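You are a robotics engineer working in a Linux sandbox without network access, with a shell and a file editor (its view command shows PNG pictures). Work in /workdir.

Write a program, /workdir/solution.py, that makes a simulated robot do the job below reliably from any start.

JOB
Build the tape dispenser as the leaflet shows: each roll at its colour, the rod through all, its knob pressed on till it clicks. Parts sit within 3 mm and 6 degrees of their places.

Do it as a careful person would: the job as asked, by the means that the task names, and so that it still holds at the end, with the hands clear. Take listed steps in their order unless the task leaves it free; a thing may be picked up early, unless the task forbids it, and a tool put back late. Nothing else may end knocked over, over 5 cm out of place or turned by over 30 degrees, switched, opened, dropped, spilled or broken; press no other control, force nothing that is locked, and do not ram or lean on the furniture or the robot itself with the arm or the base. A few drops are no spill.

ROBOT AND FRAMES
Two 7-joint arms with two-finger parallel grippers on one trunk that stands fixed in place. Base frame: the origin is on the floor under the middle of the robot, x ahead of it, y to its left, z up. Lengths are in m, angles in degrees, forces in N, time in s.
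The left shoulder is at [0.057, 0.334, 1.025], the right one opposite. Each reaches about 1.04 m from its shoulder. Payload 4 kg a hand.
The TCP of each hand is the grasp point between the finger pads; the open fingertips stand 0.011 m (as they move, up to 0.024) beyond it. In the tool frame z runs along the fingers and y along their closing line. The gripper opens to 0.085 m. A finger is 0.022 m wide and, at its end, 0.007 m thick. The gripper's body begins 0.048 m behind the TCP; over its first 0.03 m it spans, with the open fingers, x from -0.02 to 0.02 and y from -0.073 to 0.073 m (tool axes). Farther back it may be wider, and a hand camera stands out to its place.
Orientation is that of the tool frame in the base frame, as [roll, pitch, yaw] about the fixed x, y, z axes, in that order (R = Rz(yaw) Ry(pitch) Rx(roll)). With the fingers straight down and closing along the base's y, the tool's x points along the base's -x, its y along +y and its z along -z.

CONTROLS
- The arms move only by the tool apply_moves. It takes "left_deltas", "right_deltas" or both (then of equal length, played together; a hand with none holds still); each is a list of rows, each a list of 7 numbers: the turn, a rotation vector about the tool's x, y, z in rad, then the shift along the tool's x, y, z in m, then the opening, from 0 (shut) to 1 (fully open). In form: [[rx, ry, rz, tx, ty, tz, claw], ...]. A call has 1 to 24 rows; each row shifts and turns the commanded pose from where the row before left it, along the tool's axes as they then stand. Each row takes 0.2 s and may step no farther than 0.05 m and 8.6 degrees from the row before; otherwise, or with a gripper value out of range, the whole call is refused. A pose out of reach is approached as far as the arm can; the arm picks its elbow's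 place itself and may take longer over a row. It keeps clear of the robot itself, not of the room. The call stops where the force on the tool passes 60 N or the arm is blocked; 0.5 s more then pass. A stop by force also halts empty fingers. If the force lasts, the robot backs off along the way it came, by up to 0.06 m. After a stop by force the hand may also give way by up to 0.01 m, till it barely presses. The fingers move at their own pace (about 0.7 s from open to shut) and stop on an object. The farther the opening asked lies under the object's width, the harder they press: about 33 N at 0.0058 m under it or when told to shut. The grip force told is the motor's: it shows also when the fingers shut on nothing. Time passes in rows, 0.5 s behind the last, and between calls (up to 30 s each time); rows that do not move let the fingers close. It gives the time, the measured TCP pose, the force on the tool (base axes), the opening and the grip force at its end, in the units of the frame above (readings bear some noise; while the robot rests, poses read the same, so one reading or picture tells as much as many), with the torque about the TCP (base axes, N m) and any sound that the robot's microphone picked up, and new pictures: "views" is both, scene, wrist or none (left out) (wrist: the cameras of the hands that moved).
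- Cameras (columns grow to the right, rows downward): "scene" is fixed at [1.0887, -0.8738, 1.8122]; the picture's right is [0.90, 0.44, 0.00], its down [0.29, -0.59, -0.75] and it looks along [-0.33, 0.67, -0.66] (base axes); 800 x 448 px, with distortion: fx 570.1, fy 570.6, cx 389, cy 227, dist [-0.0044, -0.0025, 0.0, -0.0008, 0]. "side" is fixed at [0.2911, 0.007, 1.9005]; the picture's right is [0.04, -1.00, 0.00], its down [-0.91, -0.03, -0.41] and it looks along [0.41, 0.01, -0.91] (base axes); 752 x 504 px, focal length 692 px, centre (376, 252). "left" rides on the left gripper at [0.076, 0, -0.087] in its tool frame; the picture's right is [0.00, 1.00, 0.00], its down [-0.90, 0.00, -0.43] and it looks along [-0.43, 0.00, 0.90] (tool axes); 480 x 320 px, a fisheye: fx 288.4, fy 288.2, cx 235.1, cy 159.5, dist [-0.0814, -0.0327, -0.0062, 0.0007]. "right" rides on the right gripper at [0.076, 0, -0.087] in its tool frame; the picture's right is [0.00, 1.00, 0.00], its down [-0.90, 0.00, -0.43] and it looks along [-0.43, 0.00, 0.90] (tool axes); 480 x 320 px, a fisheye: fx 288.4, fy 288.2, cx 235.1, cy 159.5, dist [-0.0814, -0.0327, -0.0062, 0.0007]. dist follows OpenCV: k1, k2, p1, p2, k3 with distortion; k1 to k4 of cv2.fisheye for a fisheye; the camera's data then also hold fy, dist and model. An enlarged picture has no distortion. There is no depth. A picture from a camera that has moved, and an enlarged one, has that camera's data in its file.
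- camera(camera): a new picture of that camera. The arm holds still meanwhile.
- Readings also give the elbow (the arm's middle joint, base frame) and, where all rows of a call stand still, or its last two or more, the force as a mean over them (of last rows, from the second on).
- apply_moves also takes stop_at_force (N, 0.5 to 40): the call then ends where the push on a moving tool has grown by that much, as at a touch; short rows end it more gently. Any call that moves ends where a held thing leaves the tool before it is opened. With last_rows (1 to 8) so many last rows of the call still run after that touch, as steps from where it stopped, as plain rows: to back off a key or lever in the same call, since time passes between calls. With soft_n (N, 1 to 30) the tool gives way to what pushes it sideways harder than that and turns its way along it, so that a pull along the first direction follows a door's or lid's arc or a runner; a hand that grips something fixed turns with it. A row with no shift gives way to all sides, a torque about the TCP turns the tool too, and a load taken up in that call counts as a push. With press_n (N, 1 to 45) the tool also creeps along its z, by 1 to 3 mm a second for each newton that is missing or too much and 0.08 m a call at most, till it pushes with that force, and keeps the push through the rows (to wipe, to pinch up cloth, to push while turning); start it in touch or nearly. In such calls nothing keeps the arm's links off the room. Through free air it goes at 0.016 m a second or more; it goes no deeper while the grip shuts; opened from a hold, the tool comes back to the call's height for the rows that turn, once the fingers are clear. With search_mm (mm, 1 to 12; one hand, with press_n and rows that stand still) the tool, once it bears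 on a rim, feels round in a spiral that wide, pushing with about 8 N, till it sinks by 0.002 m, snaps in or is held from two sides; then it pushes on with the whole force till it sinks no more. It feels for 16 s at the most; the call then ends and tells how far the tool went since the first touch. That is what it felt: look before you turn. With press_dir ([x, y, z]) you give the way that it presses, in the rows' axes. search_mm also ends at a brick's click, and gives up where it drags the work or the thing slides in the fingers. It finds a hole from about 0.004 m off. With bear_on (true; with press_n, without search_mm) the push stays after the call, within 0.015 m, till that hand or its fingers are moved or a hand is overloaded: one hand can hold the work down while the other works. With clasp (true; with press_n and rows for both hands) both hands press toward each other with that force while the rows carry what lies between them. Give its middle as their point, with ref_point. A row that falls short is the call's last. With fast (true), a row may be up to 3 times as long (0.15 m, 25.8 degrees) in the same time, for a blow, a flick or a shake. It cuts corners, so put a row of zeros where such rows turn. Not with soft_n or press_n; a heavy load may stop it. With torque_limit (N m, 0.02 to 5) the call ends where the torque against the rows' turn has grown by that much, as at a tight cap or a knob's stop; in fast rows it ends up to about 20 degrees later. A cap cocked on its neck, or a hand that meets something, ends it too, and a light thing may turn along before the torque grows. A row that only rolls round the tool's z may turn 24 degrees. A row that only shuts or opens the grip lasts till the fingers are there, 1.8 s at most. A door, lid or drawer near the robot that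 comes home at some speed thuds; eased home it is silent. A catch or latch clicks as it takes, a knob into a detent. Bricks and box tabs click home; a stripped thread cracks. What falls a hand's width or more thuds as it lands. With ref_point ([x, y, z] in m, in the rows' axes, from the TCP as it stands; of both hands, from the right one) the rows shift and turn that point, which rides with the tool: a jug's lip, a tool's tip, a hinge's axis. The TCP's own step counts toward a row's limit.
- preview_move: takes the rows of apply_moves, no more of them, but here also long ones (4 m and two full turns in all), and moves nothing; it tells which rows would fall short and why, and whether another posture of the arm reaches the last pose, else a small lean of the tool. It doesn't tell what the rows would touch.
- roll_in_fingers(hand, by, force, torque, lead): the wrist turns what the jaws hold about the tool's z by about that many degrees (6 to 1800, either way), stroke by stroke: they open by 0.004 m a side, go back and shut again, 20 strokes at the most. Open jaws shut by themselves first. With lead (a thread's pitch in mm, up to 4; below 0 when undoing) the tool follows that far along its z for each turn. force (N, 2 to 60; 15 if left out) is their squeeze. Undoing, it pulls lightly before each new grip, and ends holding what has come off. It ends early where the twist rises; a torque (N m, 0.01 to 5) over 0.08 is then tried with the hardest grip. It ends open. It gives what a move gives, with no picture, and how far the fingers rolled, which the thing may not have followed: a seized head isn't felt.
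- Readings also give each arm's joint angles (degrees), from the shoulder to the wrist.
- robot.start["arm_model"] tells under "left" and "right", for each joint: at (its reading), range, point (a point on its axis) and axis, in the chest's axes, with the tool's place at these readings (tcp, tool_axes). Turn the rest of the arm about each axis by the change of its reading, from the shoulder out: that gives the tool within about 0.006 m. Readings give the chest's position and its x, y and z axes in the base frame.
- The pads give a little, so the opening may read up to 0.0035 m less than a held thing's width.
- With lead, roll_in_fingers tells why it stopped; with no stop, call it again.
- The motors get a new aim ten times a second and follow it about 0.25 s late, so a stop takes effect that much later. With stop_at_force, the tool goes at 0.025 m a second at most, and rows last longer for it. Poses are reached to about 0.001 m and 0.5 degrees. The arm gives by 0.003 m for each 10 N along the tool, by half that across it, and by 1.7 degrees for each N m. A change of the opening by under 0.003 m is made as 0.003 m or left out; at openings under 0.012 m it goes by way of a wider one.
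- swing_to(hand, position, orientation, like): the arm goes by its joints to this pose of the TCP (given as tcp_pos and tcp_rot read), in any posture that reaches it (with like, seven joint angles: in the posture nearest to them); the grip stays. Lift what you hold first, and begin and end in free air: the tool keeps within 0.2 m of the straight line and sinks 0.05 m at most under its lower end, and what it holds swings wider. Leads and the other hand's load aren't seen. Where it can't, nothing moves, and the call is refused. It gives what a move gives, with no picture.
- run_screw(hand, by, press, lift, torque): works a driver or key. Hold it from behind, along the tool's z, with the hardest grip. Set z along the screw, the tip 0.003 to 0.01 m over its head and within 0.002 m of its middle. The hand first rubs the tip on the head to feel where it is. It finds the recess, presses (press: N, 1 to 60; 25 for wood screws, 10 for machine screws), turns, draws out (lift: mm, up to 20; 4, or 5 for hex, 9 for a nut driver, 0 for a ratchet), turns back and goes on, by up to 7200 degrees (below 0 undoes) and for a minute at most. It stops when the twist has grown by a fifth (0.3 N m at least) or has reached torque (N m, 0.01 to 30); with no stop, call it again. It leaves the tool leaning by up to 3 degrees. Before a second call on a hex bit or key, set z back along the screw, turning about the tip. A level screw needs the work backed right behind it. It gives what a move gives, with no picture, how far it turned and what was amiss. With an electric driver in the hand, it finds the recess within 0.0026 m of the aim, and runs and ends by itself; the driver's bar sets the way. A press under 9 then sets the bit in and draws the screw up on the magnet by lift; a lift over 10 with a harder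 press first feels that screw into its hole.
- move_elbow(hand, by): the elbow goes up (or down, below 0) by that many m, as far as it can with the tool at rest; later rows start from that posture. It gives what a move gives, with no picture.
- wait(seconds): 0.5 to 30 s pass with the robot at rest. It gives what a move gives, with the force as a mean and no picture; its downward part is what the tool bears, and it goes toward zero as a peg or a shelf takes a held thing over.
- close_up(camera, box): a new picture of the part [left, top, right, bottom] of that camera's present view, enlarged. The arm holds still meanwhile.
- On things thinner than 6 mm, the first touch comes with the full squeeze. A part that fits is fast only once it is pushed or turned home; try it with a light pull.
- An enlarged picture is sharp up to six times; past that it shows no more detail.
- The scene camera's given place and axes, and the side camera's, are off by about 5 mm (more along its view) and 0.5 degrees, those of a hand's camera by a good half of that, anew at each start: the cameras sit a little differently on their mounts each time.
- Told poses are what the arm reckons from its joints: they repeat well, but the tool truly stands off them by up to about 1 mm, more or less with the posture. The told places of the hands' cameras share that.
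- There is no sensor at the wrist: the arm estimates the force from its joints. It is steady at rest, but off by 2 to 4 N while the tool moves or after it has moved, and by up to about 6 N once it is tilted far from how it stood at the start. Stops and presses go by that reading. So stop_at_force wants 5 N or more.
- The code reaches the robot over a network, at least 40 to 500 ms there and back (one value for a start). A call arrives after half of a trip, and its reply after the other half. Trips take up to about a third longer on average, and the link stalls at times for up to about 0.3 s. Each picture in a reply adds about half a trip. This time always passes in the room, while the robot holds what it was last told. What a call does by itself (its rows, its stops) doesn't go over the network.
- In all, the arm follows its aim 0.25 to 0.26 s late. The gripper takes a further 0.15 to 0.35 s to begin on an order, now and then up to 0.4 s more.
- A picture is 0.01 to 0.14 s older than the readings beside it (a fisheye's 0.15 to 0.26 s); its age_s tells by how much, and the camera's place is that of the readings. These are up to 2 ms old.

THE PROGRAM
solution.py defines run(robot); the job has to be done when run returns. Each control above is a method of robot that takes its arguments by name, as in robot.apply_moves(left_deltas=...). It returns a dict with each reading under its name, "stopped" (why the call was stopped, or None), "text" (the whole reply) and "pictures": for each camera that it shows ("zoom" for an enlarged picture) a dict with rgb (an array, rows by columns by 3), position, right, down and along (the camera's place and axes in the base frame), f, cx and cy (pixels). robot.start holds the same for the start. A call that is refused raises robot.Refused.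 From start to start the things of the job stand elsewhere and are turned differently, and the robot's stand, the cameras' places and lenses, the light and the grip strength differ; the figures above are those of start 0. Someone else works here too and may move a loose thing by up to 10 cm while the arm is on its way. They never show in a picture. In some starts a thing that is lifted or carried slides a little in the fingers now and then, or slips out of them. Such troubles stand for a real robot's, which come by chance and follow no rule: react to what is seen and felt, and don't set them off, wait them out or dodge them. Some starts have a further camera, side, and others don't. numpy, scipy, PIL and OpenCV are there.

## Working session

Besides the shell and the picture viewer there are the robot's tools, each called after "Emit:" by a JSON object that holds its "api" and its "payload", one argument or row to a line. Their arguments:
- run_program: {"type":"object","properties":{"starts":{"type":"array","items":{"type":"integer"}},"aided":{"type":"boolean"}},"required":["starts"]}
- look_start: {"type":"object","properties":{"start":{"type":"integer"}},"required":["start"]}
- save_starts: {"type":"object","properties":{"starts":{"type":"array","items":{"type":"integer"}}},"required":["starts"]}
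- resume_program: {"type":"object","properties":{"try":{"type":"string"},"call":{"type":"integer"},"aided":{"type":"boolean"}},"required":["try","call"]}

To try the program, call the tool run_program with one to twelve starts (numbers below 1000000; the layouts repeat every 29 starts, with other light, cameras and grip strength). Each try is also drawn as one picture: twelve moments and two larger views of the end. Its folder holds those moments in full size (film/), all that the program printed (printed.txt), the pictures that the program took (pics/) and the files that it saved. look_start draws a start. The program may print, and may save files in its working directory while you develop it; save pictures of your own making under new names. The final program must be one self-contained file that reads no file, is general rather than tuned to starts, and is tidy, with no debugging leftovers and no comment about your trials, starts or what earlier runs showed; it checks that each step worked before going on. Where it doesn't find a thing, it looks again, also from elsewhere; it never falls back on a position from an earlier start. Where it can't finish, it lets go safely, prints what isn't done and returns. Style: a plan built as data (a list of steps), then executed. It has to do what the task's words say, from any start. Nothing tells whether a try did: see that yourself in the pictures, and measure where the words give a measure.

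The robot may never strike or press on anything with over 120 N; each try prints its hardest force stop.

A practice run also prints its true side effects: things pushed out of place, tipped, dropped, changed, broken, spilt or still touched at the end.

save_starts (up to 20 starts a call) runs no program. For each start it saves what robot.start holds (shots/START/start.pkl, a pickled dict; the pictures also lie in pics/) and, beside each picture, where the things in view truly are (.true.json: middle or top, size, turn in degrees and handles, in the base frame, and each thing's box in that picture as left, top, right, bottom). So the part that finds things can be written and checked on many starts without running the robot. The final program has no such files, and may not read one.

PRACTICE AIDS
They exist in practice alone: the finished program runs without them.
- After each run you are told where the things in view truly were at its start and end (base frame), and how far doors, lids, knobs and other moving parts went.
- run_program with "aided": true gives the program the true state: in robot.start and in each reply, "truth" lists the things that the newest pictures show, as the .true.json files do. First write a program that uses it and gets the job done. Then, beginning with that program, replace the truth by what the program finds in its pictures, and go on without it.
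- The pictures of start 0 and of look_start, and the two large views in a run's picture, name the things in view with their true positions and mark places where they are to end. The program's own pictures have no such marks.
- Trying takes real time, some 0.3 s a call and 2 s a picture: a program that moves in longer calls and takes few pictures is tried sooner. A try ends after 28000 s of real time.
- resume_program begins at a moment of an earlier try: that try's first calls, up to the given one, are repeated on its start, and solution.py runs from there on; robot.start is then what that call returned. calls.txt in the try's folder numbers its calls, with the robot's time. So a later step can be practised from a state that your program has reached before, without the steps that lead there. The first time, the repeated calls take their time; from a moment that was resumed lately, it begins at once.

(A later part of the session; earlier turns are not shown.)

```bash
cd /workdir && cat src/34_fit.py src/35_search.py src/36_models.py
```

```text
# ---------------------------------------------------------------- fitting outlines to pictures

@dataclass
class Piece:
    """A convex piece of a thing, and its look (none: it only hides). wanted picks the usable points of its outline."""
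    solid: Solid
    look: object = None
    hides: bool = True
    wanted: object = None


@dataclass
class Fit:
    frame: np.ndarray
    share: float      # part of the outline in view on which an edge was found
    support: float    # the same for those stretches of it that fix the worst-fixed way of moving
    count: int


def outline(vertices, eye, spacing):
    """Points on the silhouette of a convex piece as seen from the eye, with their tangents."""
    along = unit(vertices.mean(0) - eye)
    across = unit(np.cross(along, np.eye(3)[np.argmin(abs(along))]))
    local = (vertices - eye) @ np.column_stack([across, np.cross(along, across), along])
    flat = local[:, :2] / np.maximum(local[:, 2:], 1e-3)
    ring = cv2.convexHull(np.float32(flat * 1000), returnPoints=False).ravel()
    starts, sides = vertices[ring], vertices[np.roll(ring, -1)] - vertices[ring]
    seen = np.linalg.norm(flat[np.roll(ring, -1)] - flat[ring], axis=1) * local[:, 2].mean()
    ends = np.cumsum(seen)
    places = np.arange(spacing / 2, ends[-1], spacing)
    side = np.searchsorted(ends, places)
    part = 1 - (ends[side] - places) / seen[side]
    return starts[side] + sides[side] * part[:, None], unit(sides[side])


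def find_edges(picture, pixels, normals, look, reach):
    """The best edge within reach (pixels) along each outward normal: its offset, and whether there is one."""
    step = max(reach / 14, 0.7)
    offsets = np.arange(-np.ceil(reach / step) - 4, np.ceil(reach / step) + 5) * step
    lines = pixels[:, None] + normals[:, None] * offsets[:, None]
    tangents = normals[:, None, ::-1] * (1, -1)
    colours = np.mean([sample(picture.rgb, lines + tangents * k) for k in (-2, -1, 0, 1, 2)], axis=0)
    inside = (colours[:, :-8] + colours[:, 1:-7]) / 2
    outside = (colours[:, 7:-1] + colours[:, 8:]) / 2
    change = outside - inside
    steep = np.linalg.norm(colours[:, 5:-3] - colours[:, 3:-5], axis=2)
    sharp = steep / (np.linalg.norm(change, axis=2) + 0.05)
    score = edge_score(look, inside, outside) * np.clip(sharp, 0, 1)
    best = np.argmax(score * (1 - 0.35 * (offsets[4:-4] / offsets[-5])**2), axis=1)
    rows = np.arange(len(pixels))[:, None]
    window = best[:, None] + np.arange(1, 7)
    rise = np.einsum("nkc,nc->nk", np.diff(colours, axis=1)[rows, window], change[rows[:, 0], best])
    rise = np.maximum(rise, 0)**2 + 1e-12
    found = ((offsets[window] + step / 2) * rise).sum(1) / rise.sum(1)
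    return found, score[rows[:, 0], best] > 0.12


def edge_matches(picture, pieces, frame, reach, obstacles):
    """For the outline points in view (in the thing's frame): normal, edge position along it, and validity."""
    eye = apply(inv(frame), picture.eye)
    solids = [solid.at(inv(frame)) for solid in [*obstacles, *picture.fingers]]
    matches = []
    for piece in (piece for piece in pieces if piece.look):
        middle = piece.solid.vertices.mean(0)
        scale = picture.pixels_per_metre(apply(frame, middle))
        points, tangents = outline(piece.solid.vertices, eye, max(0.0012, 3 / scale))
        pixels = picture.project(apply(frame, points))
        keep = picture.shows(pixels, 5)
        if piece.wanted:
            keep &= piece.wanted(points)
        for other in pieces:
            if other is not piece and other.hides:
                keep &= ~other.solid.hides(points, eye, -0.0003)
        for solid in solids:
            keep &= ~solid.hides(points, eye, 0.0005)
        if not keep.any():
            continue
        points, tangents, pixels = points[keep], tangents[keep], pixels[keep]
        normals = unit(picture.project(apply(frame, points + 1e-4 * tangents)) - pixels)[:, ::-1] * (1, -1)
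        inward = picture.project(apply(frame, points + 0.01 * (middle - points))) - pixels
        normals *= -np.sign((normals * inward).sum(1, keepdims=True))
        offsets, valid = find_edges(picture, pixels, normals, piece.look, max(reach * scale, 1.5))
        matches.append((points, normals, (pixels * normals).sum(1) + offsets, valid))
    return [np.concatenate(column) for column in zip(*matches)] if matches else None


def fit_pose(pictures, pieces, guess, freedom, obstacles=(), reaches=(0.006, 0.003, 0.0015, 0.0008)):
    """Moves a thing's pose until its outline lies on the pictures' edges.

    freedom: how far it may be off the guess, along (m) and about (degrees) its own x, y and z."""
    spread = np.r_[freedom[:3], np.radians(freedom[3:])]
    free = spread > 0

    def placed(values):
        vector = np.zeros(6)
        vector[free] = values * spread[free]
        return guess @ twist(vector)

    def misses(values, matches):
        frame = placed(values)
        return np.concatenate([((picture.project(apply(frame, points)) * normals).sum(1) - edges) / scale
                               for picture, scale, points, normals, edges, _ in matches])

    values, valid, errors = np.zeros(free.sum()), np.zeros(0, bool), np.zeros(0)
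    for reach in reaches:
        frame, matches = placed(values), []
        for picture in pictures:
            match = edge_matches(picture, pieces, frame, reach, obstacles)
            if match:
                matches.append((picture, picture.pixels_per_metre(frame[:3, 3]), *match))
        valid = np.concatenate([match[-1] for match in matches] + [np.zeros(0, bool)])
        if valid.sum() < 8:
            return Fit(guess, 0.0, 0.0, 0)
        noise = reach / 4

        def cost(values):
            scaled = misses(values, matches)[valid] / noise
            return np.r_[np.sign(scaled) * np.sqrt(np.log1p(scaled**2)), values]

        values = least_squares(cost, values, max_nfev=25).x
        errors = abs(misses(values, matches))
    tolerance = max(0.0005, 1.2 / min(match[1] for match in matches))
    good = valid & (errors < tolerance)
    slopes = np.array([misses(values + step, matches) - misses(values, matches) for step in 0.1 * np.eye(len(values))])
    found, expected = (part @ part.T + 2e-8 * np.eye(len(values)) for part in (slopes[:, good], slopes))
    return Fit(placed(values), good.mean(), eigh(found, expected)[0][0], int(good.sum()))


# ---------------------------------------------------------------- searching pictures for a thing

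RANDOM = np.random.default_rng(0)


def look_map(picture, look, covers):
    """Per pixel, the worth of having it inside a thing's outline and the cost of having it just outside."""
    values = np.float32(look(cv2.GaussianBlur(picture.rgb, (0, 0), 0.7)))
    values[picture.rgb.max(-1) < 0.03] = 0
    covered = np.zeros(values.shape, np.uint8)
    for solid in [*covers, *picture.fingers]:
        pixels = np.clip(picture.project(solid.surface), -2000, 2000)
        hull = cv2.convexHull(np.int32(pixels.round()))
        cv2.fillConvexPoly(covered, hull, 1)
        cv2.polylines(covered, [hull], True, 1, 3)
    both = np.where(covered[..., None], np.float32([0.12, 0]), values[..., None])
    return np.pad(cv2.GaussianBlur(both, (0, 0), 0.8), ((1, 1), (1, 1), (0, 0)))


def rate(frames, solid, picture, worth):
    """For each pose, how much better the look suits the inside of the solid's outline than the outside."""
    points, first, second, stretches = solid.creases
    eyes = np.einsum("nji,nj->ni", frames[:, :3, :3], picture.eye - frames[:, :3, 3])
    facing = [eyes @ normals.T - (points * normals).sum(1) for normals in (first, second)]
    n, k = np.nonzero(facing[0] * facing[1] < 0)
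    outward = unit(first[k] * abs(facing[1][n, k, None]) + second[k] * abs(facing[0][n, k, None]))
    inward = solid.vertices.mean(0) - points[k]
    rim = np.minimum(0.004 / np.linalg.norm(inward, axis=1, keepdims=True), 0.2)
    probes = points[k] + np.stack([0.003 * outward, rim * inward, 2 * rim * inward, 0.45 * inward])
    pixels = picture.project(np.einsum("mij,pmj->pmi", frames[n, :3, :3], probes) + frames[n, :3, 3])
    columns, rows = np.moveaxis(np.clip(pixels + 1.5, 0, picture.size + 1).astype(int), -1, 0)
    gains = worth[rows[1:], columns[1:], 0].mean(0) - worth[rows[0], columns[0], 1]
    lengths = np.linalg.norm(np.cross(stretches[k], unit(eyes[n] - points[k])), axis=1)
    return np.bincount(n, lengths * gains, len(frames)) / (np.bincount(n, lengths, len(frames)) + 1e-9)


def best_apart(places, scores, distance, count):
    """Indices of the best places, no two of them nearer than the distance."""
    order, chosen = np.argsort(-scores), []
    while len(order) and len(chosen) < count:
        chosen.append(order[0])
        order = order[np.linalg.norm(places[order] - places[order[0]], axis=1) > distance]
    return np.array(chosen, int)


def first_guesses(part, picture, worth, region, tumbled):
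    """Poses at those places in the region where the part's look stands out."""
    solid, count = part.pieces[0].solid, 16000 if tumbled else 5000
    blur = np.ptp(solid.vertices, axis=0).max() * picture.focal[0] / (picture.eye[2] - TABLE) / 2
    values = worth[1:-1, 1:-1, 1]
    rows, columns = np.indices(values.shape).reshape(2, -1)
    pixels = np.c_[columns, rows].astype(float)
    weights = np.maximum(values - cv2.blur(values, (int(2 * blur) + 1,) * 2), 0).ravel().astype(float)**2 + 1e-9
    weights *= region(picture.ground(pixels, TABLE + 0.025)) + 1e-9
    pixels = pixels[RANDOM.choice(len(pixels), count, p=weights / weights.sum())]
    angles = RANDOM.uniform(-180, 180, (count, 3)) * (0, 0, 1)
    if tumbled:
        pixels += RANDOM.normal(0, blur / 2, pixels.shape) * (RANDOM.random((count, 1)) < 0.5)     # its middle may be a hole
        angles[:, :2] = RANDOM.uniform(-1, 1, (count, 2)) * (180, part.tumble)
        angles[::2, :2] = 90 * np.round(angles[::2, :2] / 90)
    frames = np.tile(np.eye(4), (count, 1, 1))
    frames[:, :3, :3] = Rotation.from_euler("yxz", angles, degrees=True).as_matrix()
    heights = np.full(count, TABLE + part.height)
    if tumbled:
        heights = TABLE - (frames[:, 2, :3] @ solid.vertices.T).min(1) + np.minimum(RANDOM.exponential(0.015, count), 0.065)
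    frames[:, :3, 3] = picture.ground(pixels, heights)
    return frames


def anywhere(points):
    return np.all((points[:, :2] > WORK_AREA[0]) & (points[:, :2] < WORK_AREA[1]), axis=1)


def around(frames, radius):
    centres = np.array([frame[:2, 3] for frame in frames])
    return lambda points: np.linalg.norm(points[:, None, :2] - centres, axis=2).min(1) < radius


def search(part, pictures, covers, region=anywhere, tumbled=False, count=1, apart=0.025):
    """The likeliest poses of the part with their scores, best first. Unless tumbled, it stands as it was laid out."""
    maps = [(piece.solid, picture, look_map(picture, piece.look, covers))
            for piece in part.pieces if piece.hides and piece.look for picture in pictures]
    corners = np.vstack([solid.vertices for solid, _, _ in maps])

    def scored(frames, maps=maps):
        sunk = np.maximum(TABLE - frames[:, 2, 3] - (frames[:, 2, :3] @ corners.T).min(1), 0)
        return np.mean([rate(frames, *entry) for entry in maps], axis=0) - 30 * sunk - ~region(frames[:, :3, 3])

    def best_of(trials):
        scores = scored(trials.reshape(-1, 4, 4)).reshape(trials.shape[:2])
        return trials[np.arange(len(trials)), scores.argmax(1)], scores.max(1)

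    frames = first_guesses(part, *maps[0][1:], region, tumbled)
    scores = scored(frames, maps[:len(pictures)])
    frames = frames[best_apart(frames[:, :3, 3], scores, 0.004 if tumbled else 0.007, 24 + 6 * count)]
    spins = np.array([turn("z", yaw) for yaw in np.arange(0, 360, np.degrees(0.006 / abs(corners).max()))])
    trials = spins @ frames[:, None]
    trials[..., 3] = frames[:, None, :, 3]
    frames, scores = best_of(trials)
    freedom = np.ones(6) if tumbled else np.array([1, 1, 0, 0, 0, 1])
    for size in np.geomspace(0.009, 0.0005, 20 if tumbled else 10):
        shape = (len(frames), 24, 6)
        steps = RANDOM.normal(size=shape) * RANDOM.integers(0, 2, shape) * size * freedom
        steps[:, 0] = 0
        moves = np.tile(np.eye(4), shape[:2] + (1, 1))
        moves[..., :3, 3] = steps[..., :3]
        spin = Rotation.from_rotvec(steps[..., 3:].reshape(-1, 3) / abs(corners).max())
        moves[..., :3, :3] = spin.as_matrix().reshape(shape[:2] + (3, 3))
        frames, scores = best_of(frames[:, None] @ moves)
    middles = frames[:, :3] @ np.r_[corners.mean(0), 1]
    return [(scores[i], frames[i]) for i in best_apart(middles, scores, apart, count)]


# ---------------------------------------------------------------- the parts

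@dataclass(eq=False)
class Part:
    kind: str
    pieces: list
    height: float                   # of its origin over the table, as it is laid out
    round: bool = False             # about its y axis
    tumble: float = 180             # how far that axis may be from level after a fall
    colour: str = ""
    details: list = ()              # more edges, which tell how it lies after a fall
    frame: np.ndarray = None
    doubtful: bool = True           # it has to be looked for
    hole: tuple = None              # middles of the opening that tells its two ways round apart, and its radius
    rest: np.ndarray = None         # its frame on its stand
    place: np.ndarray = None        # in the base's frame, once it is built in

    def __str__(self):
        return f"{self.colour} {self.kind}".strip()

    def solids(self, frame=None):
        return [piece.solid.at(self.frame if frame is None else frame) for piece in self.pieces if piece.hides]

    def corners(self, frame=None):
        return np.vstack([solid.vertices for solid in self.solids(frame)])

    def freedom(self, along, about):
        return (*np.broadcast_to(along, 3), *(np.broadcast_to(about, 3) * (1, not self.round, 1)))

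    def suits(self, fit):
        return fit.share > 0.4 and fit.count >= 15 and fit.support > {"base": 0.5, "rod": 0.04}.get(self.kind, 0.15)


def base_pieces(colours=None):
    length, width, height = BASE_SIZE
    looks = [mark_look(colour) for colour in colours] if colours else [not_wood] * len(CRADLES)
    return [Piece(box((length, width, height - 0.001), (0, 0, height / 2 + 0.0005)), BASE_LOOK)] + [
        Piece(box(MARK_SIZE, (MARK_X, y, height + 0.0005)), look, hides=False) for y, look in zip(CRADLES, looks)]


def partition_part():
    mouths = [(0, side * PARTITION_SIZE[1] / 2, HOLE_HEIGHT - PARTITION_SEAT) for side in (1, -1)]
    return Part("partition", [Piece(box(PARTITION_SIZE), PARTITION_LOOK)], 0.031, hole=(mouths, HOLE_RADIUS))


def roll_part(colour):
    faces = (-ROLL_WIDTH / 2, ROLL_WIDTH / 2)
    look = white_look if colour == "white" else mark_look(colour)
    pieces = [Piece(lathe(*((y, ROLL_RADIUS) for y in faces), sides=32), look)]
    details = [Piece(disc(y, radius, 32), inside, hides=False)
               for y in faces for radius, inside in ((ROLL_RADIUS, look), (CORE_RADIUS, CORE_LOOK))]
    return Part("roll", pieces, 0.032, round=True, colour=colour, details=details)


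def rod_part(steel=white_look):
    head = lathe((-HEAD_HALF, 0.0085), (0.0025 - HEAD_HALF, 0.011), (HEAD_HALF - 0.0012, 0.011), (HEAD_HALF, 0.0098))
    shaft = lathe((0, ROD_RADIUS), (ROD_TIP - 0.0025, ROD_RADIUS), (ROD_TIP, 0.0015), sides=16)
    pieces = [Piece(head, HEAD_LOOK), Piece(shaft, steel, wanted=lambda points: np.arange(len(points)) % 4 == 0)]
    return Part("rod", pieces, 0.018, round=True, tumble=8)       # the shiny shaft's outline counts for less


def knob_part():
    body = lathe((-KNOB_HALF, KNOB_RADIUS - 0.0002), (KNOB_HALF - 0.002, KNOB_RADIUS), (KNOB_HALF, 0.0088))
    return Part("knob", [Piece(body, black_look)], 0.015, round=True, hole=([(0, -KNOB_HALF, 0)], ROD_RADIUS))


def end_face(side):
    """What a hand sees of the outermost partition from that side, in the base's frame."""
    y = side * SLOTS[0]
    mouth = disc(y + side * PARTITION_SIZE[1] / 2, HOLE_RADIUS).at(shift(z=HOLE_HEIGHT))
    return [Piece(mouth, lambda colours: ramp(colours, 1.0, 0.15), hides=False),
            Piece(box(PARTITION_SIZE, (0, y, PARTITION_SEAT)), PARTITION_LOOK, hides=False,
                  wanted=lambda points: points[:, 2] > BASE_SIZE[2] + 0.002)]


def tray(row, width, offset, rim):
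    """Floor and rims of the tray on which a row of parts stands, that far ahead of its middle."""
    frame = row @ shift(x=-offset)
    return [solid.at(frame) for solid in [box((0.2, width, 0.008))]
            + [box((0.005, width, 2 * rim), (x, 0, 0)) for x in (-0.098, 0.098)]
            + [box((0.2, 0.005, 2 * rim), (0, y, 0)) for y in (0.002 - width / 2, width / 2 - 0.002)]]


def on_table(frame):
    return upright((*frame[:2, 3], TABLE), heading(frame))


def row_frame(parts):
    places = np.array([part.frame[:2, 3] for part in parts])
    return upright((*places.mean(0), TABLE), -np.degrees(np.arctan(np.polyfit(*places.T[::-1], 1)[0])))


def partition_stand(partitions):
    row = row_frame(partitions)
    return tray(row, 0.26, 0.035, 0.016) + [box((0.052, 0.013, 0.032), (0, 0.038 * (i - 2.5), 0)).at(row) for i in range(6)]


def roll_stand(rolls):
    row = row_frame(rolls)
    return tray(row, 0.27, 0.039, 0.019) + [box((0.004, 0.226, 0.024), (x, 0, 0)).at(row) for x in (-0.0205, 0.0205)]


def rod_stand(rod):
    forks = [(0, 0.024, 0.014), (-0.008, 0.008, 0.024), (0.008, 0.008, 0.024)]
    return [box((width, 0.008, 2 * height), (x, y, 0)).at(on_table(rod.frame))
            for x, width, height in forks for y in (0.047, 0.157)]


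def knob_stand(knob):
    return [box((0.023, 0.03, 0.016)).at(on_table(knob.frame))]


# ---------------------------------------------------------------- the gripper, in the tool frame

def fingertip(width):
    """How far the fingers reach beyond the TCP at this opening."""
    return 0.011 + 0.057 * (np.sqrt(1 - (width / 0.114 - 0.095)**2) - 0.759)


def pad_dip(degrees):
    """How far a leaning pad's rounded corner lies under the middle of its tip."""
    return 0.006 * np.sin(np.radians(abs(degrees))) + 0.005 * (1 - np.cos(np.radians(degrees)))


def pad(face, tip):
    arc = np.linspace(0, np.pi / 2, 6)
    corner = np.c_[0.006 + 0.005 * np.cos(arc), tip - 0.005 + 0.005 * np.sin(arc)]
    profile = np.vstack([corner, corner * (-1, 1), [(0.011, tip - PAD_LENGTH), (-0.011, tip - PAD_LENGTH)]])
    return Solid(np.vstack([np.insert(profile, 1, face + np.sign(face) * depth, axis=1) for depth in (0, 0.0066)]))


@functools.cache
def gripper(millimetres):
    """At this opening: the two pads, then the rest of the fingers, the body and the camera."""
    tip, half = fingertip(millimetres / 1000), millimetres / 2000 + 0.0001
    back = [(0.007, half + 0.006, tip - 0.008), (0.007, half + 0.011, tip - 0.008), (0.008, half + 0.014, tip - 0.02),
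            (0.008, half + 0.006, tip - 0.04), (0.008, half + 0.017, tip - 0.04)]
    links = [(0.0135, half + 0.001, tip - 0.039), (0.0135, half + 0.017, tip - 0.039), (0.0135, half + 0.032, tip - 0.046),
             (0.02, half / 4 + 0.004, -0.05), (0.02, 0.062 + half / 4, -0.05)]
    return ([pad(side * half, tip) for side in (1, -1)]
            + [Solid(np.vstack([np.array(corners) * (x, side, 1) for x in (1, -1)]))
               for corners in (back, links) for side in (1, -1)]
            + [box((0.04, 0.124 + half / 2, 0.03), (0, 0, -0.064)), box((0.084, 0.094, 0.14), (0, 0, -0.148)),
               box((0.06, 0.06, 0.05), (0.072, 0, -0.105))])


def gripper_at(tool, width):
    return [solid.at(tool) for solid in gripper(round(width * 1000))]


def pad_pieces(width):
    """The outlines of the fully open pads, where they stand against the background."""
    face, tip = width / 2 + 0.0001, 0.011

    def against_background(points):
        x, y, z = points.T
        inner = (x < 0.005) & (abs(y) < face + 0.0015) & ((z > tip - PAD_LENGTH + 0.001) | (x < -0.0108))
        return inner | (z > tip - 0.009)

    return [Piece(pad(side * face, tip), lambda colours: ramp(colours, 1.3, 0.25), wanted=against_background)
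            for side in (1, -1)]
```

```bash
cd /workdir && cat src/40_grasps.py src/50_hand.py
```

```text
# ---------------------------------------------------------------- grasps

@dataclass
class Grasp:
    tool: np.ndarray        # in the part's frame
    width: float
    opening: float          # on the way in
    cost: float = 0.0


def grasp_at(point, orientation, width, opening, cost=0.0):
    """The grasp whose closed pads have the middle of their tips at the point."""
    return Grasp(shift(*point) @ orientation @ CAMERA_AHEAD @ shift(z=-fingertip(width)), width, opening, cost)


LEANS = range(20, 60, 5)
GRASPS = {
    "partition": [grasp_at((0.005, 0, z), lean(angle), PARTITION_SIZE[1], opening, cost)
                  for angle in LEANS for z, opening, cost in ((0.005, 0.024, 0), (0.012, 0.02, 0.3), (0.018, 0.016, 0.8))],
    "roll": [grasp_at((0.004, 0, z + pad_dip(angle)), lean(angle), ROLL_WIDTH, 0.036, cost)
             for angle in LEANS for z, cost in ((0.016, 0), (0.0225, 1.5))],
    "rod": [grasp_at((0, y, z), turn("z", -90) @ lean(-30), 2 * KNOB_RADIUS, 0.036, cost)
            for y, z, cost in ((-0.0045, -0.006, 0), (-0.0045, -0.003, 0.3), (-0.0015, -0.004, 0.5))],
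    "knob": [grasp_at((0, 0.004, -0.0022), turn("z", 90) @ lean(-15), 2 * KNOB_RADIUS, 0.036)],
}
REGRIPS = {
    "rod": [grasp_at((0, y, -0.003), turn("z", yaw) @ lean(angle), 2 * ROD_RADIUS, 0.02, 10 * abs(y - 0.09))
            for yaw in (90, -90) for angle in (-20, 0) for y in (0.027, 0.072, 0.09, 0.11, 0.13)],
    "knob": [grasp_at((0, side * y, -0.002), turn("z", side * 90) @ lean(angle), 2 * KNOB_RADIUS, 0.032, 50 * y)
             for side in (1, -1) for angle in (-45, -35, 0) for y in (0.002, 0.006, 0.01)]
    + [grasp_at((x, 0, -0.002), turn("z", yaw), 2 * KNOB_HALF, 0.032, 0.3 + 30 * abs(x))
       for yaw in (0, 180) for x in (0, 0.006, -0.006)]
    + [grasp_at((0, 0, -0.002), turn("z", yaw), 0.028, 0.037, 0.8) for yaw in range(0, 360, 30) if yaw % 90],
}
BACKINGS = {"rod": grasp_at((0, -HEAD_HALF - 0.0087, -0.006), turn("z", -90) @ lean(-30), 0, 0).tool,
            "knob": grasp_at((0, KNOB_HALF + 0.012, -0.0022), turn("z", 90) @ lean(-15), 0, 0).tool}


def edge_grasps(part):
    """Grasps across the edges of a partition or roll that lies on a face."""
    if part.round:
        spans, depths, offsets = [(spin, 2 * ROLL_RADIUS) for spin in range(0, 360, 30)], (0.007, 0.002, -0.002), (0,)
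    else:
        spans = [(spin, PARTITION_SIZE[0 if spin % 180 else 2]) for spin in range(0, 360, 90)]
        depths, offsets = (0.007, 0.004, 0.0015), (0, 0.012, -0.012, 0.02, -0.02)
    grasps = []
    for (spin, width), face, angle, depth, offset in itertools.product(spans, (0, 180), range(-45, 60, 15), depths, offsets):
        cost = 40 * (depths[0] - depth) + 8 * abs(offset) + abs(angle) / 300
        grasp = grasp_at((offset, 0, pad_dip(angle) - depth), lean(angle), width, width + 0.013, cost)
        grasp.tool = turn("z", face) @ turn("y", spin) @ turn("x", -90) @ grasp.tool
        grasps.append(grasp)
    return grasps


def levelled(frame):
    """The frame turned about its y axis until its x axis is level."""
    across = np.cross(frame[:3, 1], (0, 0, 1))
    if np.linalg.norm(across) < 0.01:
        return frame
    return pose(frame[:3, 3], np.column_stack([unit(across), frame[:3, 1], np.cross(unit(across), frame[:3, 1])]))


def laid_down(part, frame):
    """The nearest pose in which the part lies or stands squarely on the table."""
    frame = levelled(frame) if part.round else frame
    axis = np.argmax(abs(frame[2, :3]))
    tipping = Rotation.align_vectors([(0, 0, 1)], [np.sign(frame[2, axis]) * frame[:3, axis]])[0]
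    frame = pose(frame[:3, 3], tipping.as_matrix() @ frame[:3, :3])
    return shift(z=TABLE + 0.002 - part.corners(frame)[:, 2].min()) @ frame


def likenesses(part, frame):
    """The frames that describe the same lie of the part."""
    if part.kind in ("rod", "knob"):
        return [levelled(frame) @ lean(angle) for angle in range(-45, 50, 5)]
    frame = levelled(frame) if part.round else frame
    return [frame, frame @ turn("z", 180)]


def has_tumbled(part):
    return abs(part.frame[2, 1]) > 0.2 or (not part.round and part.frame[2, 2] < 0.97)


def leans_on(part, other):
    if part is other or part.doubtful or not has_tumbled(part):
        return False
    return min(solid.distance(mine.surface).min() for solid in other.solids() for mine in part.solids()) < 0.005


def way_out(tool):
    """The steepest way up along the pads."""
    return unit(np.array([0, 0, 1]) - tool[2, 1] * tool[:3, 1])


def clearance(tool, grasp, obstacles, approach):
    """The least distance between the gripper and the obstacles, on its way in to this pose and as it shuts."""
    least = np.inf
    near = [solid for solid in obstacles if solid.distance(tool[:3, 3]) < 0.2]
    theirs = np.vstack([solid.surface for solid in near] + [np.full(3, 10.0)])
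    for back, opening in [(0, grasp.width)] + [(back, grasp.opening) for back in (0, 0.008, 0.02, 0.04)]:
        solids = gripper_at(shift(*back * approach) @ tool, opening)
        ours = np.vstack([solid.surface for solid in solids])
        least = min(least, ours[:, 2].min() - TABLE, *(solid.distance(ours).min() for solid in near),
                    *(solid.distance(theirs).min() for solid in solids))
        if least < 0:
            break
    return least


def meeting_frame(left, right, position, forward):
    """The pose at which a part is passed between tools that hold it so: they form a V that leans forward."""
    down, across = unit(left[:3, 2] + right[:3, 2]), unit(right[:3, 2] - left[:3, 2])
    return pose(position) @ lean(forward) @ pose(rotation=np.array([np.cross(down, across), across, -down]))


# ---------------------------------------------------------------- the hands

class Trouble(Exception):
    """A step did not work out."""


class Hand:
    NATURAL = np.array([0.0, 40.0, 0.0, 90.0, 0.0, 40.0, 0.0])

    def __init__(self, robot, name):
        self.robot, self.name = robot, name
        self.side = 1 if name == "left" else -1
        self.model = robot.start["arm_model"][name]
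        self.chest = pose(robot.start["chest position"], np.array(robot.start["chest axes"]).T)
        self.shoulder = apply(self.chest, self.model["point"][1])
        self.home = shift(0.6, 0.3 * self.side, 1.0) @ lean(25) @ CAMERA_AHEAD
        self.aside = shift(0.48, 0.46 * self.side, 1.03) @ lean(25) @ CAMERA_AHEAD
        self.mount, self.white, self.lens = MOUNT, (128, 128, 128), None
        self.load = self.held = self.grasp = self.taken_at = None
        self.read(robot.start)
        self.aim, self.opening = self.tcp.copy(), min(self.width, OPEN)

    def read(self, reply):
        turned = Rotation.from_euler("xyz", reply[f"{self.name}_tcp_rot"], degrees=True)
        self.tcp = pose(reply[f"{self.name}_tcp_pos"], turned.as_matrix())
        self.force = np.array(reply[f"{self.name}_contact_force"])
        self.width = reply[f"{self.name}_grip_width"]
        self.joints = np.array(reply[f"{self.name}_joint angles"])
        if reply.get("stopped"):
            self.aim = self.tcp.copy()
        if self.load and self.width < self.grasp.width - 0.004:
            lost, self.load = self.load, None
            lost.doubtful = True
            raise Trouble(f"the {lost} slipped out of the {self.name} hand")
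        if self.load:
            self.load.frame = self.tcp @ self.held

    # ---- kinematics

    def tool_at(self, joints):
        frame = self.chest
        for angle, zero, point, axis in zip(joints, self.model["at"], self.model["point"], self.model["axis"]):
            rotation = cv2.Rodrigues(np.radians(angle - zero) * np.array(axis))[0]
            frame = frame @ pose(point - rotation @ point, rotation)
        return frame @ pose(self.model["tcp"], np.array(self.model["tool_axes"]).T)

    def posture_for(self, target):
        """Joint angles that come nearest to the target with the elbow up and the wrist unwound."""
        def misses(joints):
            tool = self.tool_at(joints)
            return np.r_[1000 * (tool[:3, 3] - target[:3, 3]), 200 * rotation_between(tool, target),
                         (joints - self.NATURAL) * (0.002, 0.002, 0.02, 0.002, 0.005, 0.002, 0.002)]
        bounds = (np.array(self.model["range"]) + (5, -5)).T
        return least_squares(misses, self.NATURAL, bounds=bounds, max_nfev=60).x

    def effort(self, target):
        """How awkward the pose is: tilted, twisted, near the arm's full stretch, or with the wrist bent back."""
        reach = apply(target, (0, 0, -WRIST_LENGTH)) - self.shoulder
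        stretch = np.linalg.norm(reach)
        if not 0.3 < stretch < 0.725 or target[2, 2] > -0.35:
            return np.inf
        forearm = np.arcsin(reach[2] / stretch) - np.arccos((FOREARM**2 + stretch**2 - UPPER_ARM**2) / (2 * FOREARM * stretch))
        bend = np.degrees(forearm - np.arctan2(target[2, 2], target[:2, 2] @ unit(reach[:2])))
        return 1 + target[2, 2] + 0.1 * (1 - target[0, 0]) + 50 * max(stretch - 0.685, 0) + max(1 - bend / 20, 0)

    def reaches(self, target):
        distance, angle = gap(self.tool_at(self.posture_for(target)), target)
        return distance < 0.001 and angle < 0.5

    def solids(self):
        return gripper_at(self.tcp, self.width)

    def above(self, target, height=CLEAR_HEIGHT):
        """The pose over the target at which the hand and its load are clear of everything."""
        points = [solid.vertices for solid in gripper_at(target, self.grasp.width if self.load else self.opening)]
        if self.load:
            points.append(self.load.corners(target @ self.held))
        return shift(z=max(height - np.vstack(points)[:, 2].min(), 0)) @ target

    # ---- moving

    def rows(self, target, step=0.04, count=1):
        """Rows that lead from the commanded pose straight to the target."""
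        distance, angle = gap(self.aim, target)
        count = max(count, int(np.ceil(max(distance / step, angle / 7))))
        spin, way = rotation_between(self.aim, target) / count, (target[:3, 3] - self.aim[:3, 3]) / count
        rows = []
        for i in range(count):
            axes = self.aim[:3, :3] @ Rotation.from_rotvec(spin * i).as_matrix()
            rows.append([*map(float, spin), *map(float, axes.T @ way), self.opening / OPEN])
        self.aim = target.copy()
        return rows

    def still(self, count=1):
        return [[0.0] * 6 + [self.opening / OPEN]] * count

    def play(self, rows, **options):
        """Plays rows, and tells whether they ran to their end."""
        for first in range(0, len(rows), 24):
            reply = self.robot.apply_moves(**{f"{self.name}_deltas": rows[first:first + 24]}, **options)
            self.read(reply)
            if reply["stopped"]:
                return False
        return True

    def feel(self, target, step=0.005, force=6):
        """Moves straight to the target unless it touches something first; tells whether it got there."""
        return self.play(self.rows(target, step) + self.still(), stop_at_force=force)

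    def move(self, target, step=0.04):
        """Moves straight to the target through free air."""
        for _ in range(2):
            ended = self.play(self.rows(target, step) + self.still(3))
            distance, angle = gap(self.tcp, target)
            if distance < 0.003 and angle < 1.5:
                self.aim = halfway(self.aim, self.tcp)      # part of a small miss is friction, which does not last
                return
            self.aim = self.tcp.copy()
            if not ended:
                break
        raise Trouble(f"the {self.name} hand did not get where it was sent")

    def rise(self):
        clear = self.above(self.aim)
        if clear[2, 3] > self.aim[2, 3] + 0.001:
            self.move(clear, 0.025)

    def go(self, target):
        """Travels over everything to the target, or as low over it as is clear."""
        self.rise()
        if abs(self.joints[2]) > 85 or abs(self.joints[4]) > 100:       # the arm has wound itself up
            self.play(self.rows(self.above(self.aim, CLEAR_HEIGHT + 0.08)))
            self.swing(self.aside)
        target = self.above(target)
        distance, angle = gap(self.aim, target)
        if angle > 75:
            middle = self.tool_at((self.joints + self.posture_for(target)) / 2)
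            self.move(self.above(pose(halfway(self.aim, target)[:3, 3], middle[:3, :3])))
        if distance > 0.001 or angle > 0.5:
            self.move(target)

    def swing(self, target):
        """Goes by the joints into the natural posture for a high target."""
        orientation = Rotation.from_matrix(target[:3, :3]).as_euler("xyz", degrees=True)
        self.read(self.robot.swing_to(hand=self.name, position=target[:3, 3].tolist(),
                                      orientation=orientation.tolist(), like=self.posture_for(target).tolist()))
        self.aim = self.tcp.copy()
        self.move(target)

    def grip(self, opening):
        self.opening = opening
        self.play(self.still())

    def take(self, part, grasp):
        """Shuts the fingers on the part and checks by their opening that they have it."""
        self.grip(0)
        if abs(self.width - grasp.width) > 0.0035:
            part.doubtful = True
            self.grip(min(max(grasp.opening, self.width + 0.008), OPEN))
            raise Trouble(f"the fingers did not close on the {part} as they should")
        self.load, self.grasp, self.held, self.taken_at = part, grasp, inv(grasp.tool), self.tcp

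    def release(self, margin=0.01):
        self.load = None
        self.opening = min(self.width + margin, OPEN)
        self.play(self.still(5))

    # ---- looking

    def look(self, points=None, margin=14):
        """A picture from the hand's camera; with points, enlarged to the part that shows them."""
        frame = self.tcp @ self.mount
        if points is None:
            data = self.robot.camera(camera=self.name)["pictures"][self.name]
        else:
            whole = Picture(self.lens, frame)
            pixels = whole.project(points)
            low = np.clip(pixels.min(0) - margin, 0, whole.size - 60)
            high = np.clip(pixels.max(0) + margin, low + 60, whole.size)
            data = self.robot.close_up(camera=self.name, box=[int(value) for value in (*low, *high)])["pictures"]["zoom"]
        return Picture(data, frame, self.white, self.solids()[:6])

    def face(self, point, view):
        """Takes the camera to this offset from the point, or as near to it as the arm stretches."""
        for back in sorted(np.arange(-0.2, 0.3, 0.02), key=abs):
            offset = np.subtract(view, (back, 0, 0))
            angle = np.clip(17 + np.degrees(np.arctan2(-offset[0], offset[2])), 0, 55)
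            tool = pose(point + offset, (lean(angle) @ CAMERA_AHEAD @ self.mount)[:3, :3]) @ inv(self.mount)
            if self.effort(self.above(tool)) < 1:
                return self.go(tool)
        raise Trouble(f"the {self.name} hand cannot look there")

    def calibrate(self):
        """Takes the white balance from the table, and the camera's true mount from the open fingers."""
        self.lens = self.robot.camera(camera=self.name)["pictures"][self.name]
        self.white = table_white(self.lens["rgb"])
        pads = pad_pieces(self.width)
        pictures = [self.look(apply(self.tcp, piece.solid.vertices), 18) for piece in pads]
        for picture in pictures:
            picture.fingers = []
        fit = fit_pose(pictures, pads, self.tcp, (0.004, 0.004, 0.004, 0.4, 0.4, 0.4),
                       reaches=(0.008, 0.007, 0.004, 0.002, 0.001, 0.0005, 0.0003))
        if fit.share < 0.5:
            raise Trouble(f"the {self.name} camera does not show its fingers clearly")
        self.mount = inv(fit.frame) @ self.tcp @ self.mount
```

```bash
cd /workdir && cat src/60_scene.py src/80_plan.py dev_tail.py
```

```text
# ---------------------------------------------------------------- what stands where

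def hole_contrast(part, frame, pictures, obstacles):
    """How much the part's hole stands out from the face around it, if the part lies this way round."""
    mouths, radius = part.hole
    angles = np.linspace(0, 2 * np.pi, 16, endpoint=False)
    circle = radius * np.c_[np.cos(angles), 0 * angles, np.sin(angles)]
    contrasts = []
    for picture, mouth in itertools.product(pictures, mouths):
        inner, outer = (apply(frame, mouth + scale * circle) for scale in (0.65, 1.35))
        facing = np.sign(mouth[1]) * frame[:3, 1] @ unit(picture.eye - apply(frame, mouth))
        seen = picture.sees(inner, obstacles) & picture.sees(outer, obstacles)
        if facing > 0.25 and seen.sum() >= 10:
            steps = np.log((picture.colours(inner[seen]) + 0.03) / (picture.colours(outer[seen]) + 0.03))
            contrasts.append(np.linalg.norm(steps, axis=1).mean())
    return max(contrasts, default=0.2)


def rod_pitch(picture, frame):
    """By how much the rod is tipped up from this pose: where its steel ends against the wood behind it; or None."""
    pitches = np.arange(-5, 5, 0.05)
    probes = [(x, ROD_TIP - 0.0025, ROD_RADIUS) for x in (-0.01, -0.001, 0, 0.001, 0.01)]
    tints = chroma(picture.colours(np.array([apply(frame @ turn("x", pitch), probes) for pitch in pitches])))
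    blueness = tints[..., 1] - tints[..., 0]
    steel = blueness[:, 1:4].mean(1) > blueness[:, ::4].max(1) + 0.07
    end = np.argmax(np.cumsum(steel - 0.5))
    return pitches[end] if 5 < end < len(pitches) - 5 and steel[:end][-20:].mean() > 0.8 else None


class Scene:
    """The parts as the hands' cameras last saw them."""

    OVERHEAD = (-0.04, 0, 0.26)
    ASLANT = [(-0.02, 0.13, 0.19), (-0.13, 0, 0.19), (-0.02, -0.13, 0.19), (0.11, 0, 0.19)]

    def __init__(self, left, right):
        self.left, self.right = left, right
        self.base = Part("base", base_pieces(), 0)
        self.partitions = [partition_part() for _ in SLOTS]
        self.rolls = {colour: roll_part(colour) for colour in COLOURS}
        self.rod, self.knob = rod_part(), knob_part()
        self.parts = [self.base, *self.partitions, *self.rolls.values(), self.rod, self.knob]
        self.stands, self.marks = [], None

    def others(self, part):
        """The other parts whose places are known without that of this one."""
        return [other for other in self.parts if other is not part and not other.doubtful
                and (part is not self.base or other.place is None)]

    def things(self, but):
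        return [solid for part in self.others(but) for solid in part.solids()]

    def look_alikes(self, part):
        kinds = {"base": ["partition"], "partition": ["partition"], "rod": ["base", "partition"]}.get(part.kind, [])
        return [solid for other in self.others(part) if other.kind in kinds for solid in other.solids()]

    def other(self, hand):
        return self.right if hand is self.left else self.left

    def obstacles(self, hand, but):
        return self.stands + self.things(but) + self.other(hand).solids()

    def fit(self, hand, part, pictures, guess, freedom, reach=0.006, details=()):
        riders = [Piece(solid) for other in self.parts if part is self.base and other.place is not None
                  for solid in other.solids(other.place)]
        return fit_pose(pictures, [*part.pieces, *details, *riders], guess, freedom, self.obstacles(hand, part),
                        (reach, reach / 2, reach / 4, 0.0008))

    def bedded(self, frame):
        """The rod's frame, pitched so that its shaft rests on what is under it."""
        level = upright(frame[:3, 3], heading(frame))
        sills = box((PARTITION_SIZE[0], 2 * SLOTS[0] + PARTITION_SIZE[1], 2 * (HOLE_HEIGHT - HOLE_RADIUS)))
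        supports = self.stands + self.base.solids() + [sills.at(self.base.frame)]
        for pitch in np.arange(15, -15, -0.2) if self.stands else [0]:
            under = apply(level @ turn("x", pitch), [(0, y, -ROD_RADIUS) for y in np.linspace(ROD_TIP / 2, ROD_TIP)])
            if min(under[:, 2].min() - TABLE, *(solid.distance(under).min() for solid in supports)) < 0:
                break
        return level @ turn("x", pitch)

    def on_base(self, part):
        return any(abs(apply(inv(self.base.frame), part.corners())[:, :2] / BASE_SIZE[:2]).max(1) < 0.5)

    def way_into_open(self, part):
        """The free shift that takes the part farthest from what stands round it."""
        points = part.solids()[0].surface
        walls = [solid for solid in self.stands + self.things(part) if solid.vertices[:, 2].max() > points[:, 2].min() + 0.004]

        def room(way):
            return min(solid.distance(points + way).min() for solid in walls) if anywhere(points + way).all() else -1

        ways = [apply(turn("z", yaw), (length, 0, 0)) for yaw in range(0, 360, 15) for length in (0, 0.015, 0.03, 0.05)]
        least = min(room(0), 0) - 0.002
        return max((way for way in ways if all(room(share * way) > least for share in (0.25, 0.5, 0.75))), key=room)

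    def rod_depth(self):
        """How far the rod has to be drawn back for its tip to be well out of the holes."""
        x, y, z = apply(inv(self.base.frame) @ self.rod.frame, (0, ROD_TIP, 0))
        return max(y - SLOTS[-1] + 0.016, 0) if np.hypot(x, z - HOLE_HEIGHT) < 0.012 else 0

    def move_base(self, frame):
        self.base.frame = frame
        for part in self.parts:
            if part.place is not None:
                part.frame = frame @ part.place

    # ---- finding things

    def survey(self):
        """Finds the parts as they are laid out, and from them the stands that they are in."""
        left, right = self.left.look(), self.right.look()
        self.spot([self.base], left, 0.5)
        self.spot(self.partitions, left, 0.55)
        self.spot([self.knob], left, 0.4)
        coloured = [roll for colour, roll in self.rolls.items() if colour != "white"]
        for roll in coloured:
            self.spot([roll], right, 0.5)
        row = [roll.frame for roll in coloured if not roll.doubtful]
        self.spot([self.rolls["white"]], right, 0.25, around(row, 0.065) if row else anywhere)
        self.spot([self.rod], right, 0.4)
        for part in (self.knob, self.rod):
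            if not part.doubtful:
                part.doubtful = not self.examine(self.nearer_hand(part), part, part.frame, tumbled=False)
        for part in [self.base] + [part for part in self.parts if part.doubtful and part is not self.base]:
            self.find(part)
        self.stands = (partition_stand(self.partitions) + roll_stand(self.rolls.values())
                       + rod_stand(self.rod) + knob_stand(self.knob))
        self.rod.rest, self.knob.rest = self.rod.frame, self.knob.frame

    def spot(self, parts, picture, least, region=anywhere):
        found = search(parts[0], [picture], self.things(parts[0]), region, count=len(parts))
        for part, (score, frame) in zip(parts, found):
            if score > least:
                part.frame, part.doubtful = frame, False

    def nearer_hand(self, part):
        if part.frame is None or self.base.frame is None:
            return self.right if part.kind in ("roll", "rod") else self.left
        return self.left if part.frame[1, 3] > min(self.base.frame[1, 3] - 0.03, 0.05) else self.right

    def find(self, part):
        """Looks for the part where it last was, then all over the table."""
        part.doubtful, tumbled = True, part is not self.base
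        spots = [(self.left if y > 0 else self.right, (0.68, y), anywhere) for y in (0.28, 0.02, -0.25, 0.52, -0.45)]
        if part.frame is not None:
            spots.sort(key=lambda spot: abs(spot[1][1] - part.frame[1, 3]))
            spots.insert(0, (self.nearer_hand(part), part.frame[:2, 3], around([part.frame], 0.15)))
        for hand, spot, region in spots:
            self.make_room(hand)
            hand.face((*spot, TABLE), (-0.04, 0, 0.3))
            for score, frame in search(part, [hand.look()], self.look_alikes(part), region, tumbled, count=2):
                if score > 0.3 and self.examine(hand, part, frame, tumbled):
                    part.doubtful = False
                    return
        raise Trouble(f"the {part} is nowhere to be seen")

    def examine(self, hand, part, guess, tumbled):
        """Looks closely at a likely place, from several sides; tells whether the part is there, and notes how it lies."""
        corners = part.corners(guess)
        middle, span = (corners.min(0) + corners.max(0)) / 2, np.ptp(corners, axis=0)
        self.make_room(hand)
        pictures = []
        for view in [self.OVERHEAD] + ([] if part is self.base else self.ASLANT):
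            hand.face(middle, view)
            pictures.append(hand.look(box(np.maximum(span, 0.6 * span.max()) + 0.025, middle).vertices))
        fit = self.best_fit(hand, part, pictures, guess, tumbled)
        if not part.suits(fit):
            return False
        part.frame = fit.frame
        if part is self.base:
            self.move_base(fit.frame)
            self.marks = self.marks or self.read_marks(pictures[0])
        return True

    def best_fit(self, hand, part, pictures, guess, tumbled):
        """Of the ways in which the part may lie near the guess, the one that suits the pictures best."""
        found = search(part, pictures, self.look_alikes(part), around([guess], 0.035), tumbled, count=3, apart=0.008)
        frames, tilt = [frame for _, frame in found] + [guess], 5 * tumbled
        if part is self.base:
            frames = [frame @ turn("z", 180 * (frame[1, 1] < 0)) for frame in frames]
        elif part is self.rod and tumbled:
            frames, tilt = [self.bedded(frame @ turn("z", yaw)) for frame in frames for yaw in (0, 90, 180, 270)], 0
        elif tumbled:
            frames.append(laid_down(part, frames[0]))
        freedom = part.freedom((0.004, 0.004, 0.004 if tumbled else 0.001), (tilt, tilt, 3))
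        refined = functools.partial(self.fit, hand, part, pictures, freedom=freedom, details=part.details)
        fit = max(map(refined, frames), key=lambda fit: fit.share * fit.count)
        if part.hole:
            return max(fit, refined(fit.frame @ turn("x", 180)),
                       key=lambda fit: fit.share + hole_contrast(part, fit.frame, pictures, self.obstacles(hand, part)))
        return refined(self.bedded(fit.frame)) if part is self.rod else fit

    def read_marks(self, picture):
        """The colours of the cradles' marks, from left to right."""
        tints = chroma(picture.colours(apply(self.base.frame, [(MARK_X, y, BASE_SIZE[2]) for y in CRADLES])))
        marks = min(itertools.permutations(COLOURS), key=lambda order: np.sum((tints - [COLOURS[c] for c in order])**2))
        if np.linalg.norm(tints - [COLOURS[colour] for colour in marks], axis=1).max() > 0.55:
            raise Trouble("the colour marks cannot be read")
        self.base.pieces = base_pieces(marks)
        return marks

    def make_room(self, hand):
        self.other(hand).go(self.other(hand).aside)

    # ---- following things

    def track(self, hand, part, along, about, reach=0.006):
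        """Fits the part to a new picture; tells whether it is about where it was."""
        pictures = [hand.look(part.corners())]
        fit = self.fit(hand, part, pictures, part.frame, part.freedom(along, about), reach,
                       part.details if has_tumbled(part) else ())
        if part.suits(fit):
            part.frame = fit.frame
            if part is self.knob and hole_contrast(part, fit.frame @ turn("x", 180), pictures, []) > 0.6:
                part.frame = fit.frame @ turn("x", 180)
        return part.suits(fit)

    def track_base(self, hand):
        found = self.track(hand, self.base, (0.003, 0.003, 0.001), (0, 0, 1.5))
        self.move_base(self.base.frame)
        return found

    def track_load(self, hand):
        """Sees how the load sits in the fingers, where it can only have slid and turned along the pads."""
        part, closing = hand.load, abs(hand.grasp.tool[:3, 1])
        freedom = part.freedom(0.004 - 0.0037 * closing, 0.4 + 4 * closing)
        guesses = [shift(z=-slide) @ part.frame for slide in (0, 0.008, 0.016)]
        picture = hand.look(np.vstack([part.corners(guess) for guess in guesses]))
        fit = max((self.fit(hand, part, [picture], guess, freedom, 0.008) for guess in guesses),
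                  key=lambda fit: fit.share + fit.support - 10 * gap(fit.frame, part.frame)[0])
        if fit.share > 0.4:
            part.frame, hand.held = fit.frame, inv(hand.tcp) @ fit.frame


# ---------------------------------------------------------------- the plan

@dataclass
class Step:
    name: str
    action: object
    arguments: tuple = ()
    attempts: int = 8


PLAN = [
    Step("find the parts", Job.look_around, attempts=2),
    *(Step(f"partition into slot {slot + 1}", Job.seat_partition, (slot,)) for slot in range(len(SLOTS))),
    *(Step(f"roll onto mark {cradle + 1}", Job.seat_roll, (cradle,)) for cradle in range(len(CRADLES))),
    Step("rod through all", Job.thread_rod),
    Step("knob onto the rod", Job.offer_knob),
    Step("knob pressed till it clicks", Job.press_knob, attempts=3),
    Step("last look at rod, rolls and knob", Job.check_all, attempts=2),
    Step("hands clear", Job.withdraw, attempts=2),
]


def carry_out(job, step):
    for _ in range(step.attempts):
        try:
            step.action(job, *step.arguments)
            return True
        except (Trouble, job.robot.Refused) as trouble:
            print(f"{step.name}: {trouble}")
            job.recover()
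    return False


def run(robot):
    job = Job(robot)
    for index, step in enumerate(PLAN):
        if not carry_out(job, step):
            print("Not done:", "; ".join(step.name for step in PLAN[index:]))
            return
    print("The dispenser is built.")


# ======== development only
import pickle,time as _time,traceback
np.set_printoptions(precision=1,suppress=True,linewidth=200)
LOG=open('log.txt','w')
def log(*a):
    print(*a,file=LOG);LOG.flush()
def vec(T): return np.r_[T[:3,3]*1e3,np.degrees(Rotation.from_matrix(T[:3,:3]).as_rotvec())]
TRUTH=[[]];CALL=[0]
class Spy:
    def __init__(s,r): s._r=r;s.start=r.start;s.Refused=r.Refused;TRUTH[0]=r.start.get('truth') or []
    def __getattr__(s,k):
        def f(**a):
            CALL[0]+=1;n=CALL[0]
            try: d=getattr(s._r,k)(**a)
            except s.Refused as e:
                log(f'#{n} {k} REFUSED',e);raise
            if d.get('truth'): TRUTH[0]=d['truth']
            if k in('apply_moves','swing_to','move_elbow','wait'):
                hs=[h for h in('left','right') if h+'_deltas' in a or a.get('hand')==h]
                extra=[l[:110] for l in d['text'].split('\n') if not l.startswith(('time','left','right','chest'))]
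                for h in hs: log(f'    #{n} t{d["time"]} {"feel" if "stop_at_force" in a else k[:5]} {h[0]} p',np.array(d[h+'_tcp_pos'])*1e3,'F',d[h+'_contact_force'],'w',d[h+'_grip_width'],'q',np.round(d[h+'_joint angles']).astype(int),*extra)
            return d
        return f
NP=[0];_look=Hand.look
def look(self,*a,**k):
    p=_look(self,*a,**k);NP[0]+=1;p.n=NP[0]
    d=dict(p.__dict__);d.pop('fingers');d['rgb']=cv2.imencode('.png',np.round(p.rgb*np.float32(self.white)).astype(np.uint8))[1];d.update(white=self.white,truth=TRUTH[0],tcp=self.tcp,width=self.width,hand=self.name)
    pickle.dump(d,open(f'v{NP[0]:03d}.pkl','wb'));return p
Hand.look=look
def _kind(pieces):
    v=np.ptp(pieces[0].solid.vertices,axis=0)*1e3
    return {104:'dispenser base',70:'partition',56:'satin roll',10:'sight'}.get(round(v[0]),'steel rod' if len(pieces)==2 and abs(v[1]-20)<.1 else 'rod knob' if len(pieces)==1 else 'pads')
def _err(kind,F):
    name='dispenser base' if kind=='sight' else kind
    c=apply(F,{'dispenser base':(0,0,0.012),'steel rod':(0,0.097,0)}.get(name,(0,0,0)))
    ts=[t for t in TRUTH[0] if t['name']==name]
    if not ts: return ''
    t=min(ts,key=lambda t:np.linalg.norm(t['centre']-c));y=t['yaw']+(0 if 'rod' in name else 90)
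    return f"err {(c-t['centre'])*1e3} yaw {(heading(F)-y+90)%180-90:.1f} tilt {t['tilt']}"
_fit=fit_pose;NF=[0]
def fit_pose(pictures,pieces,guess,freedom,obstacles=(),reaches=(0.006,0.003,0.0015,0.0008)):
    f=_fit(pictures,pieces,guess,freedom,obstacles,reaches);k=_kind(pieces);NF[0]+=1
    by=[x.name for x in traceback.extract_stack()[:-1] if x.name not in('fit','<genexpr>','<lambda>','track','sight')][-1]
    pickle.dump(dict(pics=[p.n for p in pictures],fingers=[bool(p.fingers) for p in pictures],kind=k,guess=guess,freedom=freedom,reaches=reaches,frame=f.frame,share=f.share,by=by,obstacles=[(s.vertices.astype('f4'),s.planes.astype('f4')) for s in obstacles],err=_err(k,f.frame)),open(f'f{NF[0]:03d}.pkl','wb'))
    log(f'  #{CALL[0]} f{NF[0]} v{[p.n for p in pictures]} {by} {k.split()[-1]} {f.share:.2f}/{f.support:.2f}/{f.count} d',vec(inv(guess)@f.frame),_err(k,f.frame));return f
_search=search
def search(part,pictures,*a,**k):
    t=_time.process_time();r=_search(part,pictures,*a,**k);log(f'  #{CALL[0]} search v{[p.n for p in pictures]} {part} {_time.process_time()-t:.1f}s',*[f'{s:.2f} {vec(F).round().astype(int)} {_err(_kind(part.pieces),F)[:22]}|' for s,F in r[:2]]);return r
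_rp=rod_pitch
def rod_pitch(*a):
    r=_rp(*a);log(f'  pitch {r}');return r
_hc=hole_contrast
def hole_contrast(*a):
    r=_hc(*a);log(f'  hole {r:.2f}');return r
_carry=carry_out
def carry_out(job,step):
    log(f'STEP #{CALL[0]}',step.name);return _carry(job,step)
_print=print
def print(*a,**k):
    _print(*a,**k)
    if not k: log('SAY',*a)
_run=run
def run(robot):
    try: _run(Spy(robot))
    except Exception: log(traceback.format_exc());_print(traceback.format_exc()[-400:])
_rec=Job.recover;NR=[0]
def recover(self):
    NR[0]+=1;sc=self.scene
    pickle.dump(dict(parts=[(p.frame,p.doubtful,p.place,p.rest) for p in sc.parts],stands=[s.vertices for s in sc.stands],marks=sc.marks,truth=TRUTH[0]),open(f's{NR[0]:02d}.pkl','wb'));log('  state',NR[0]);_rec(self)
Job.recover=recover
```

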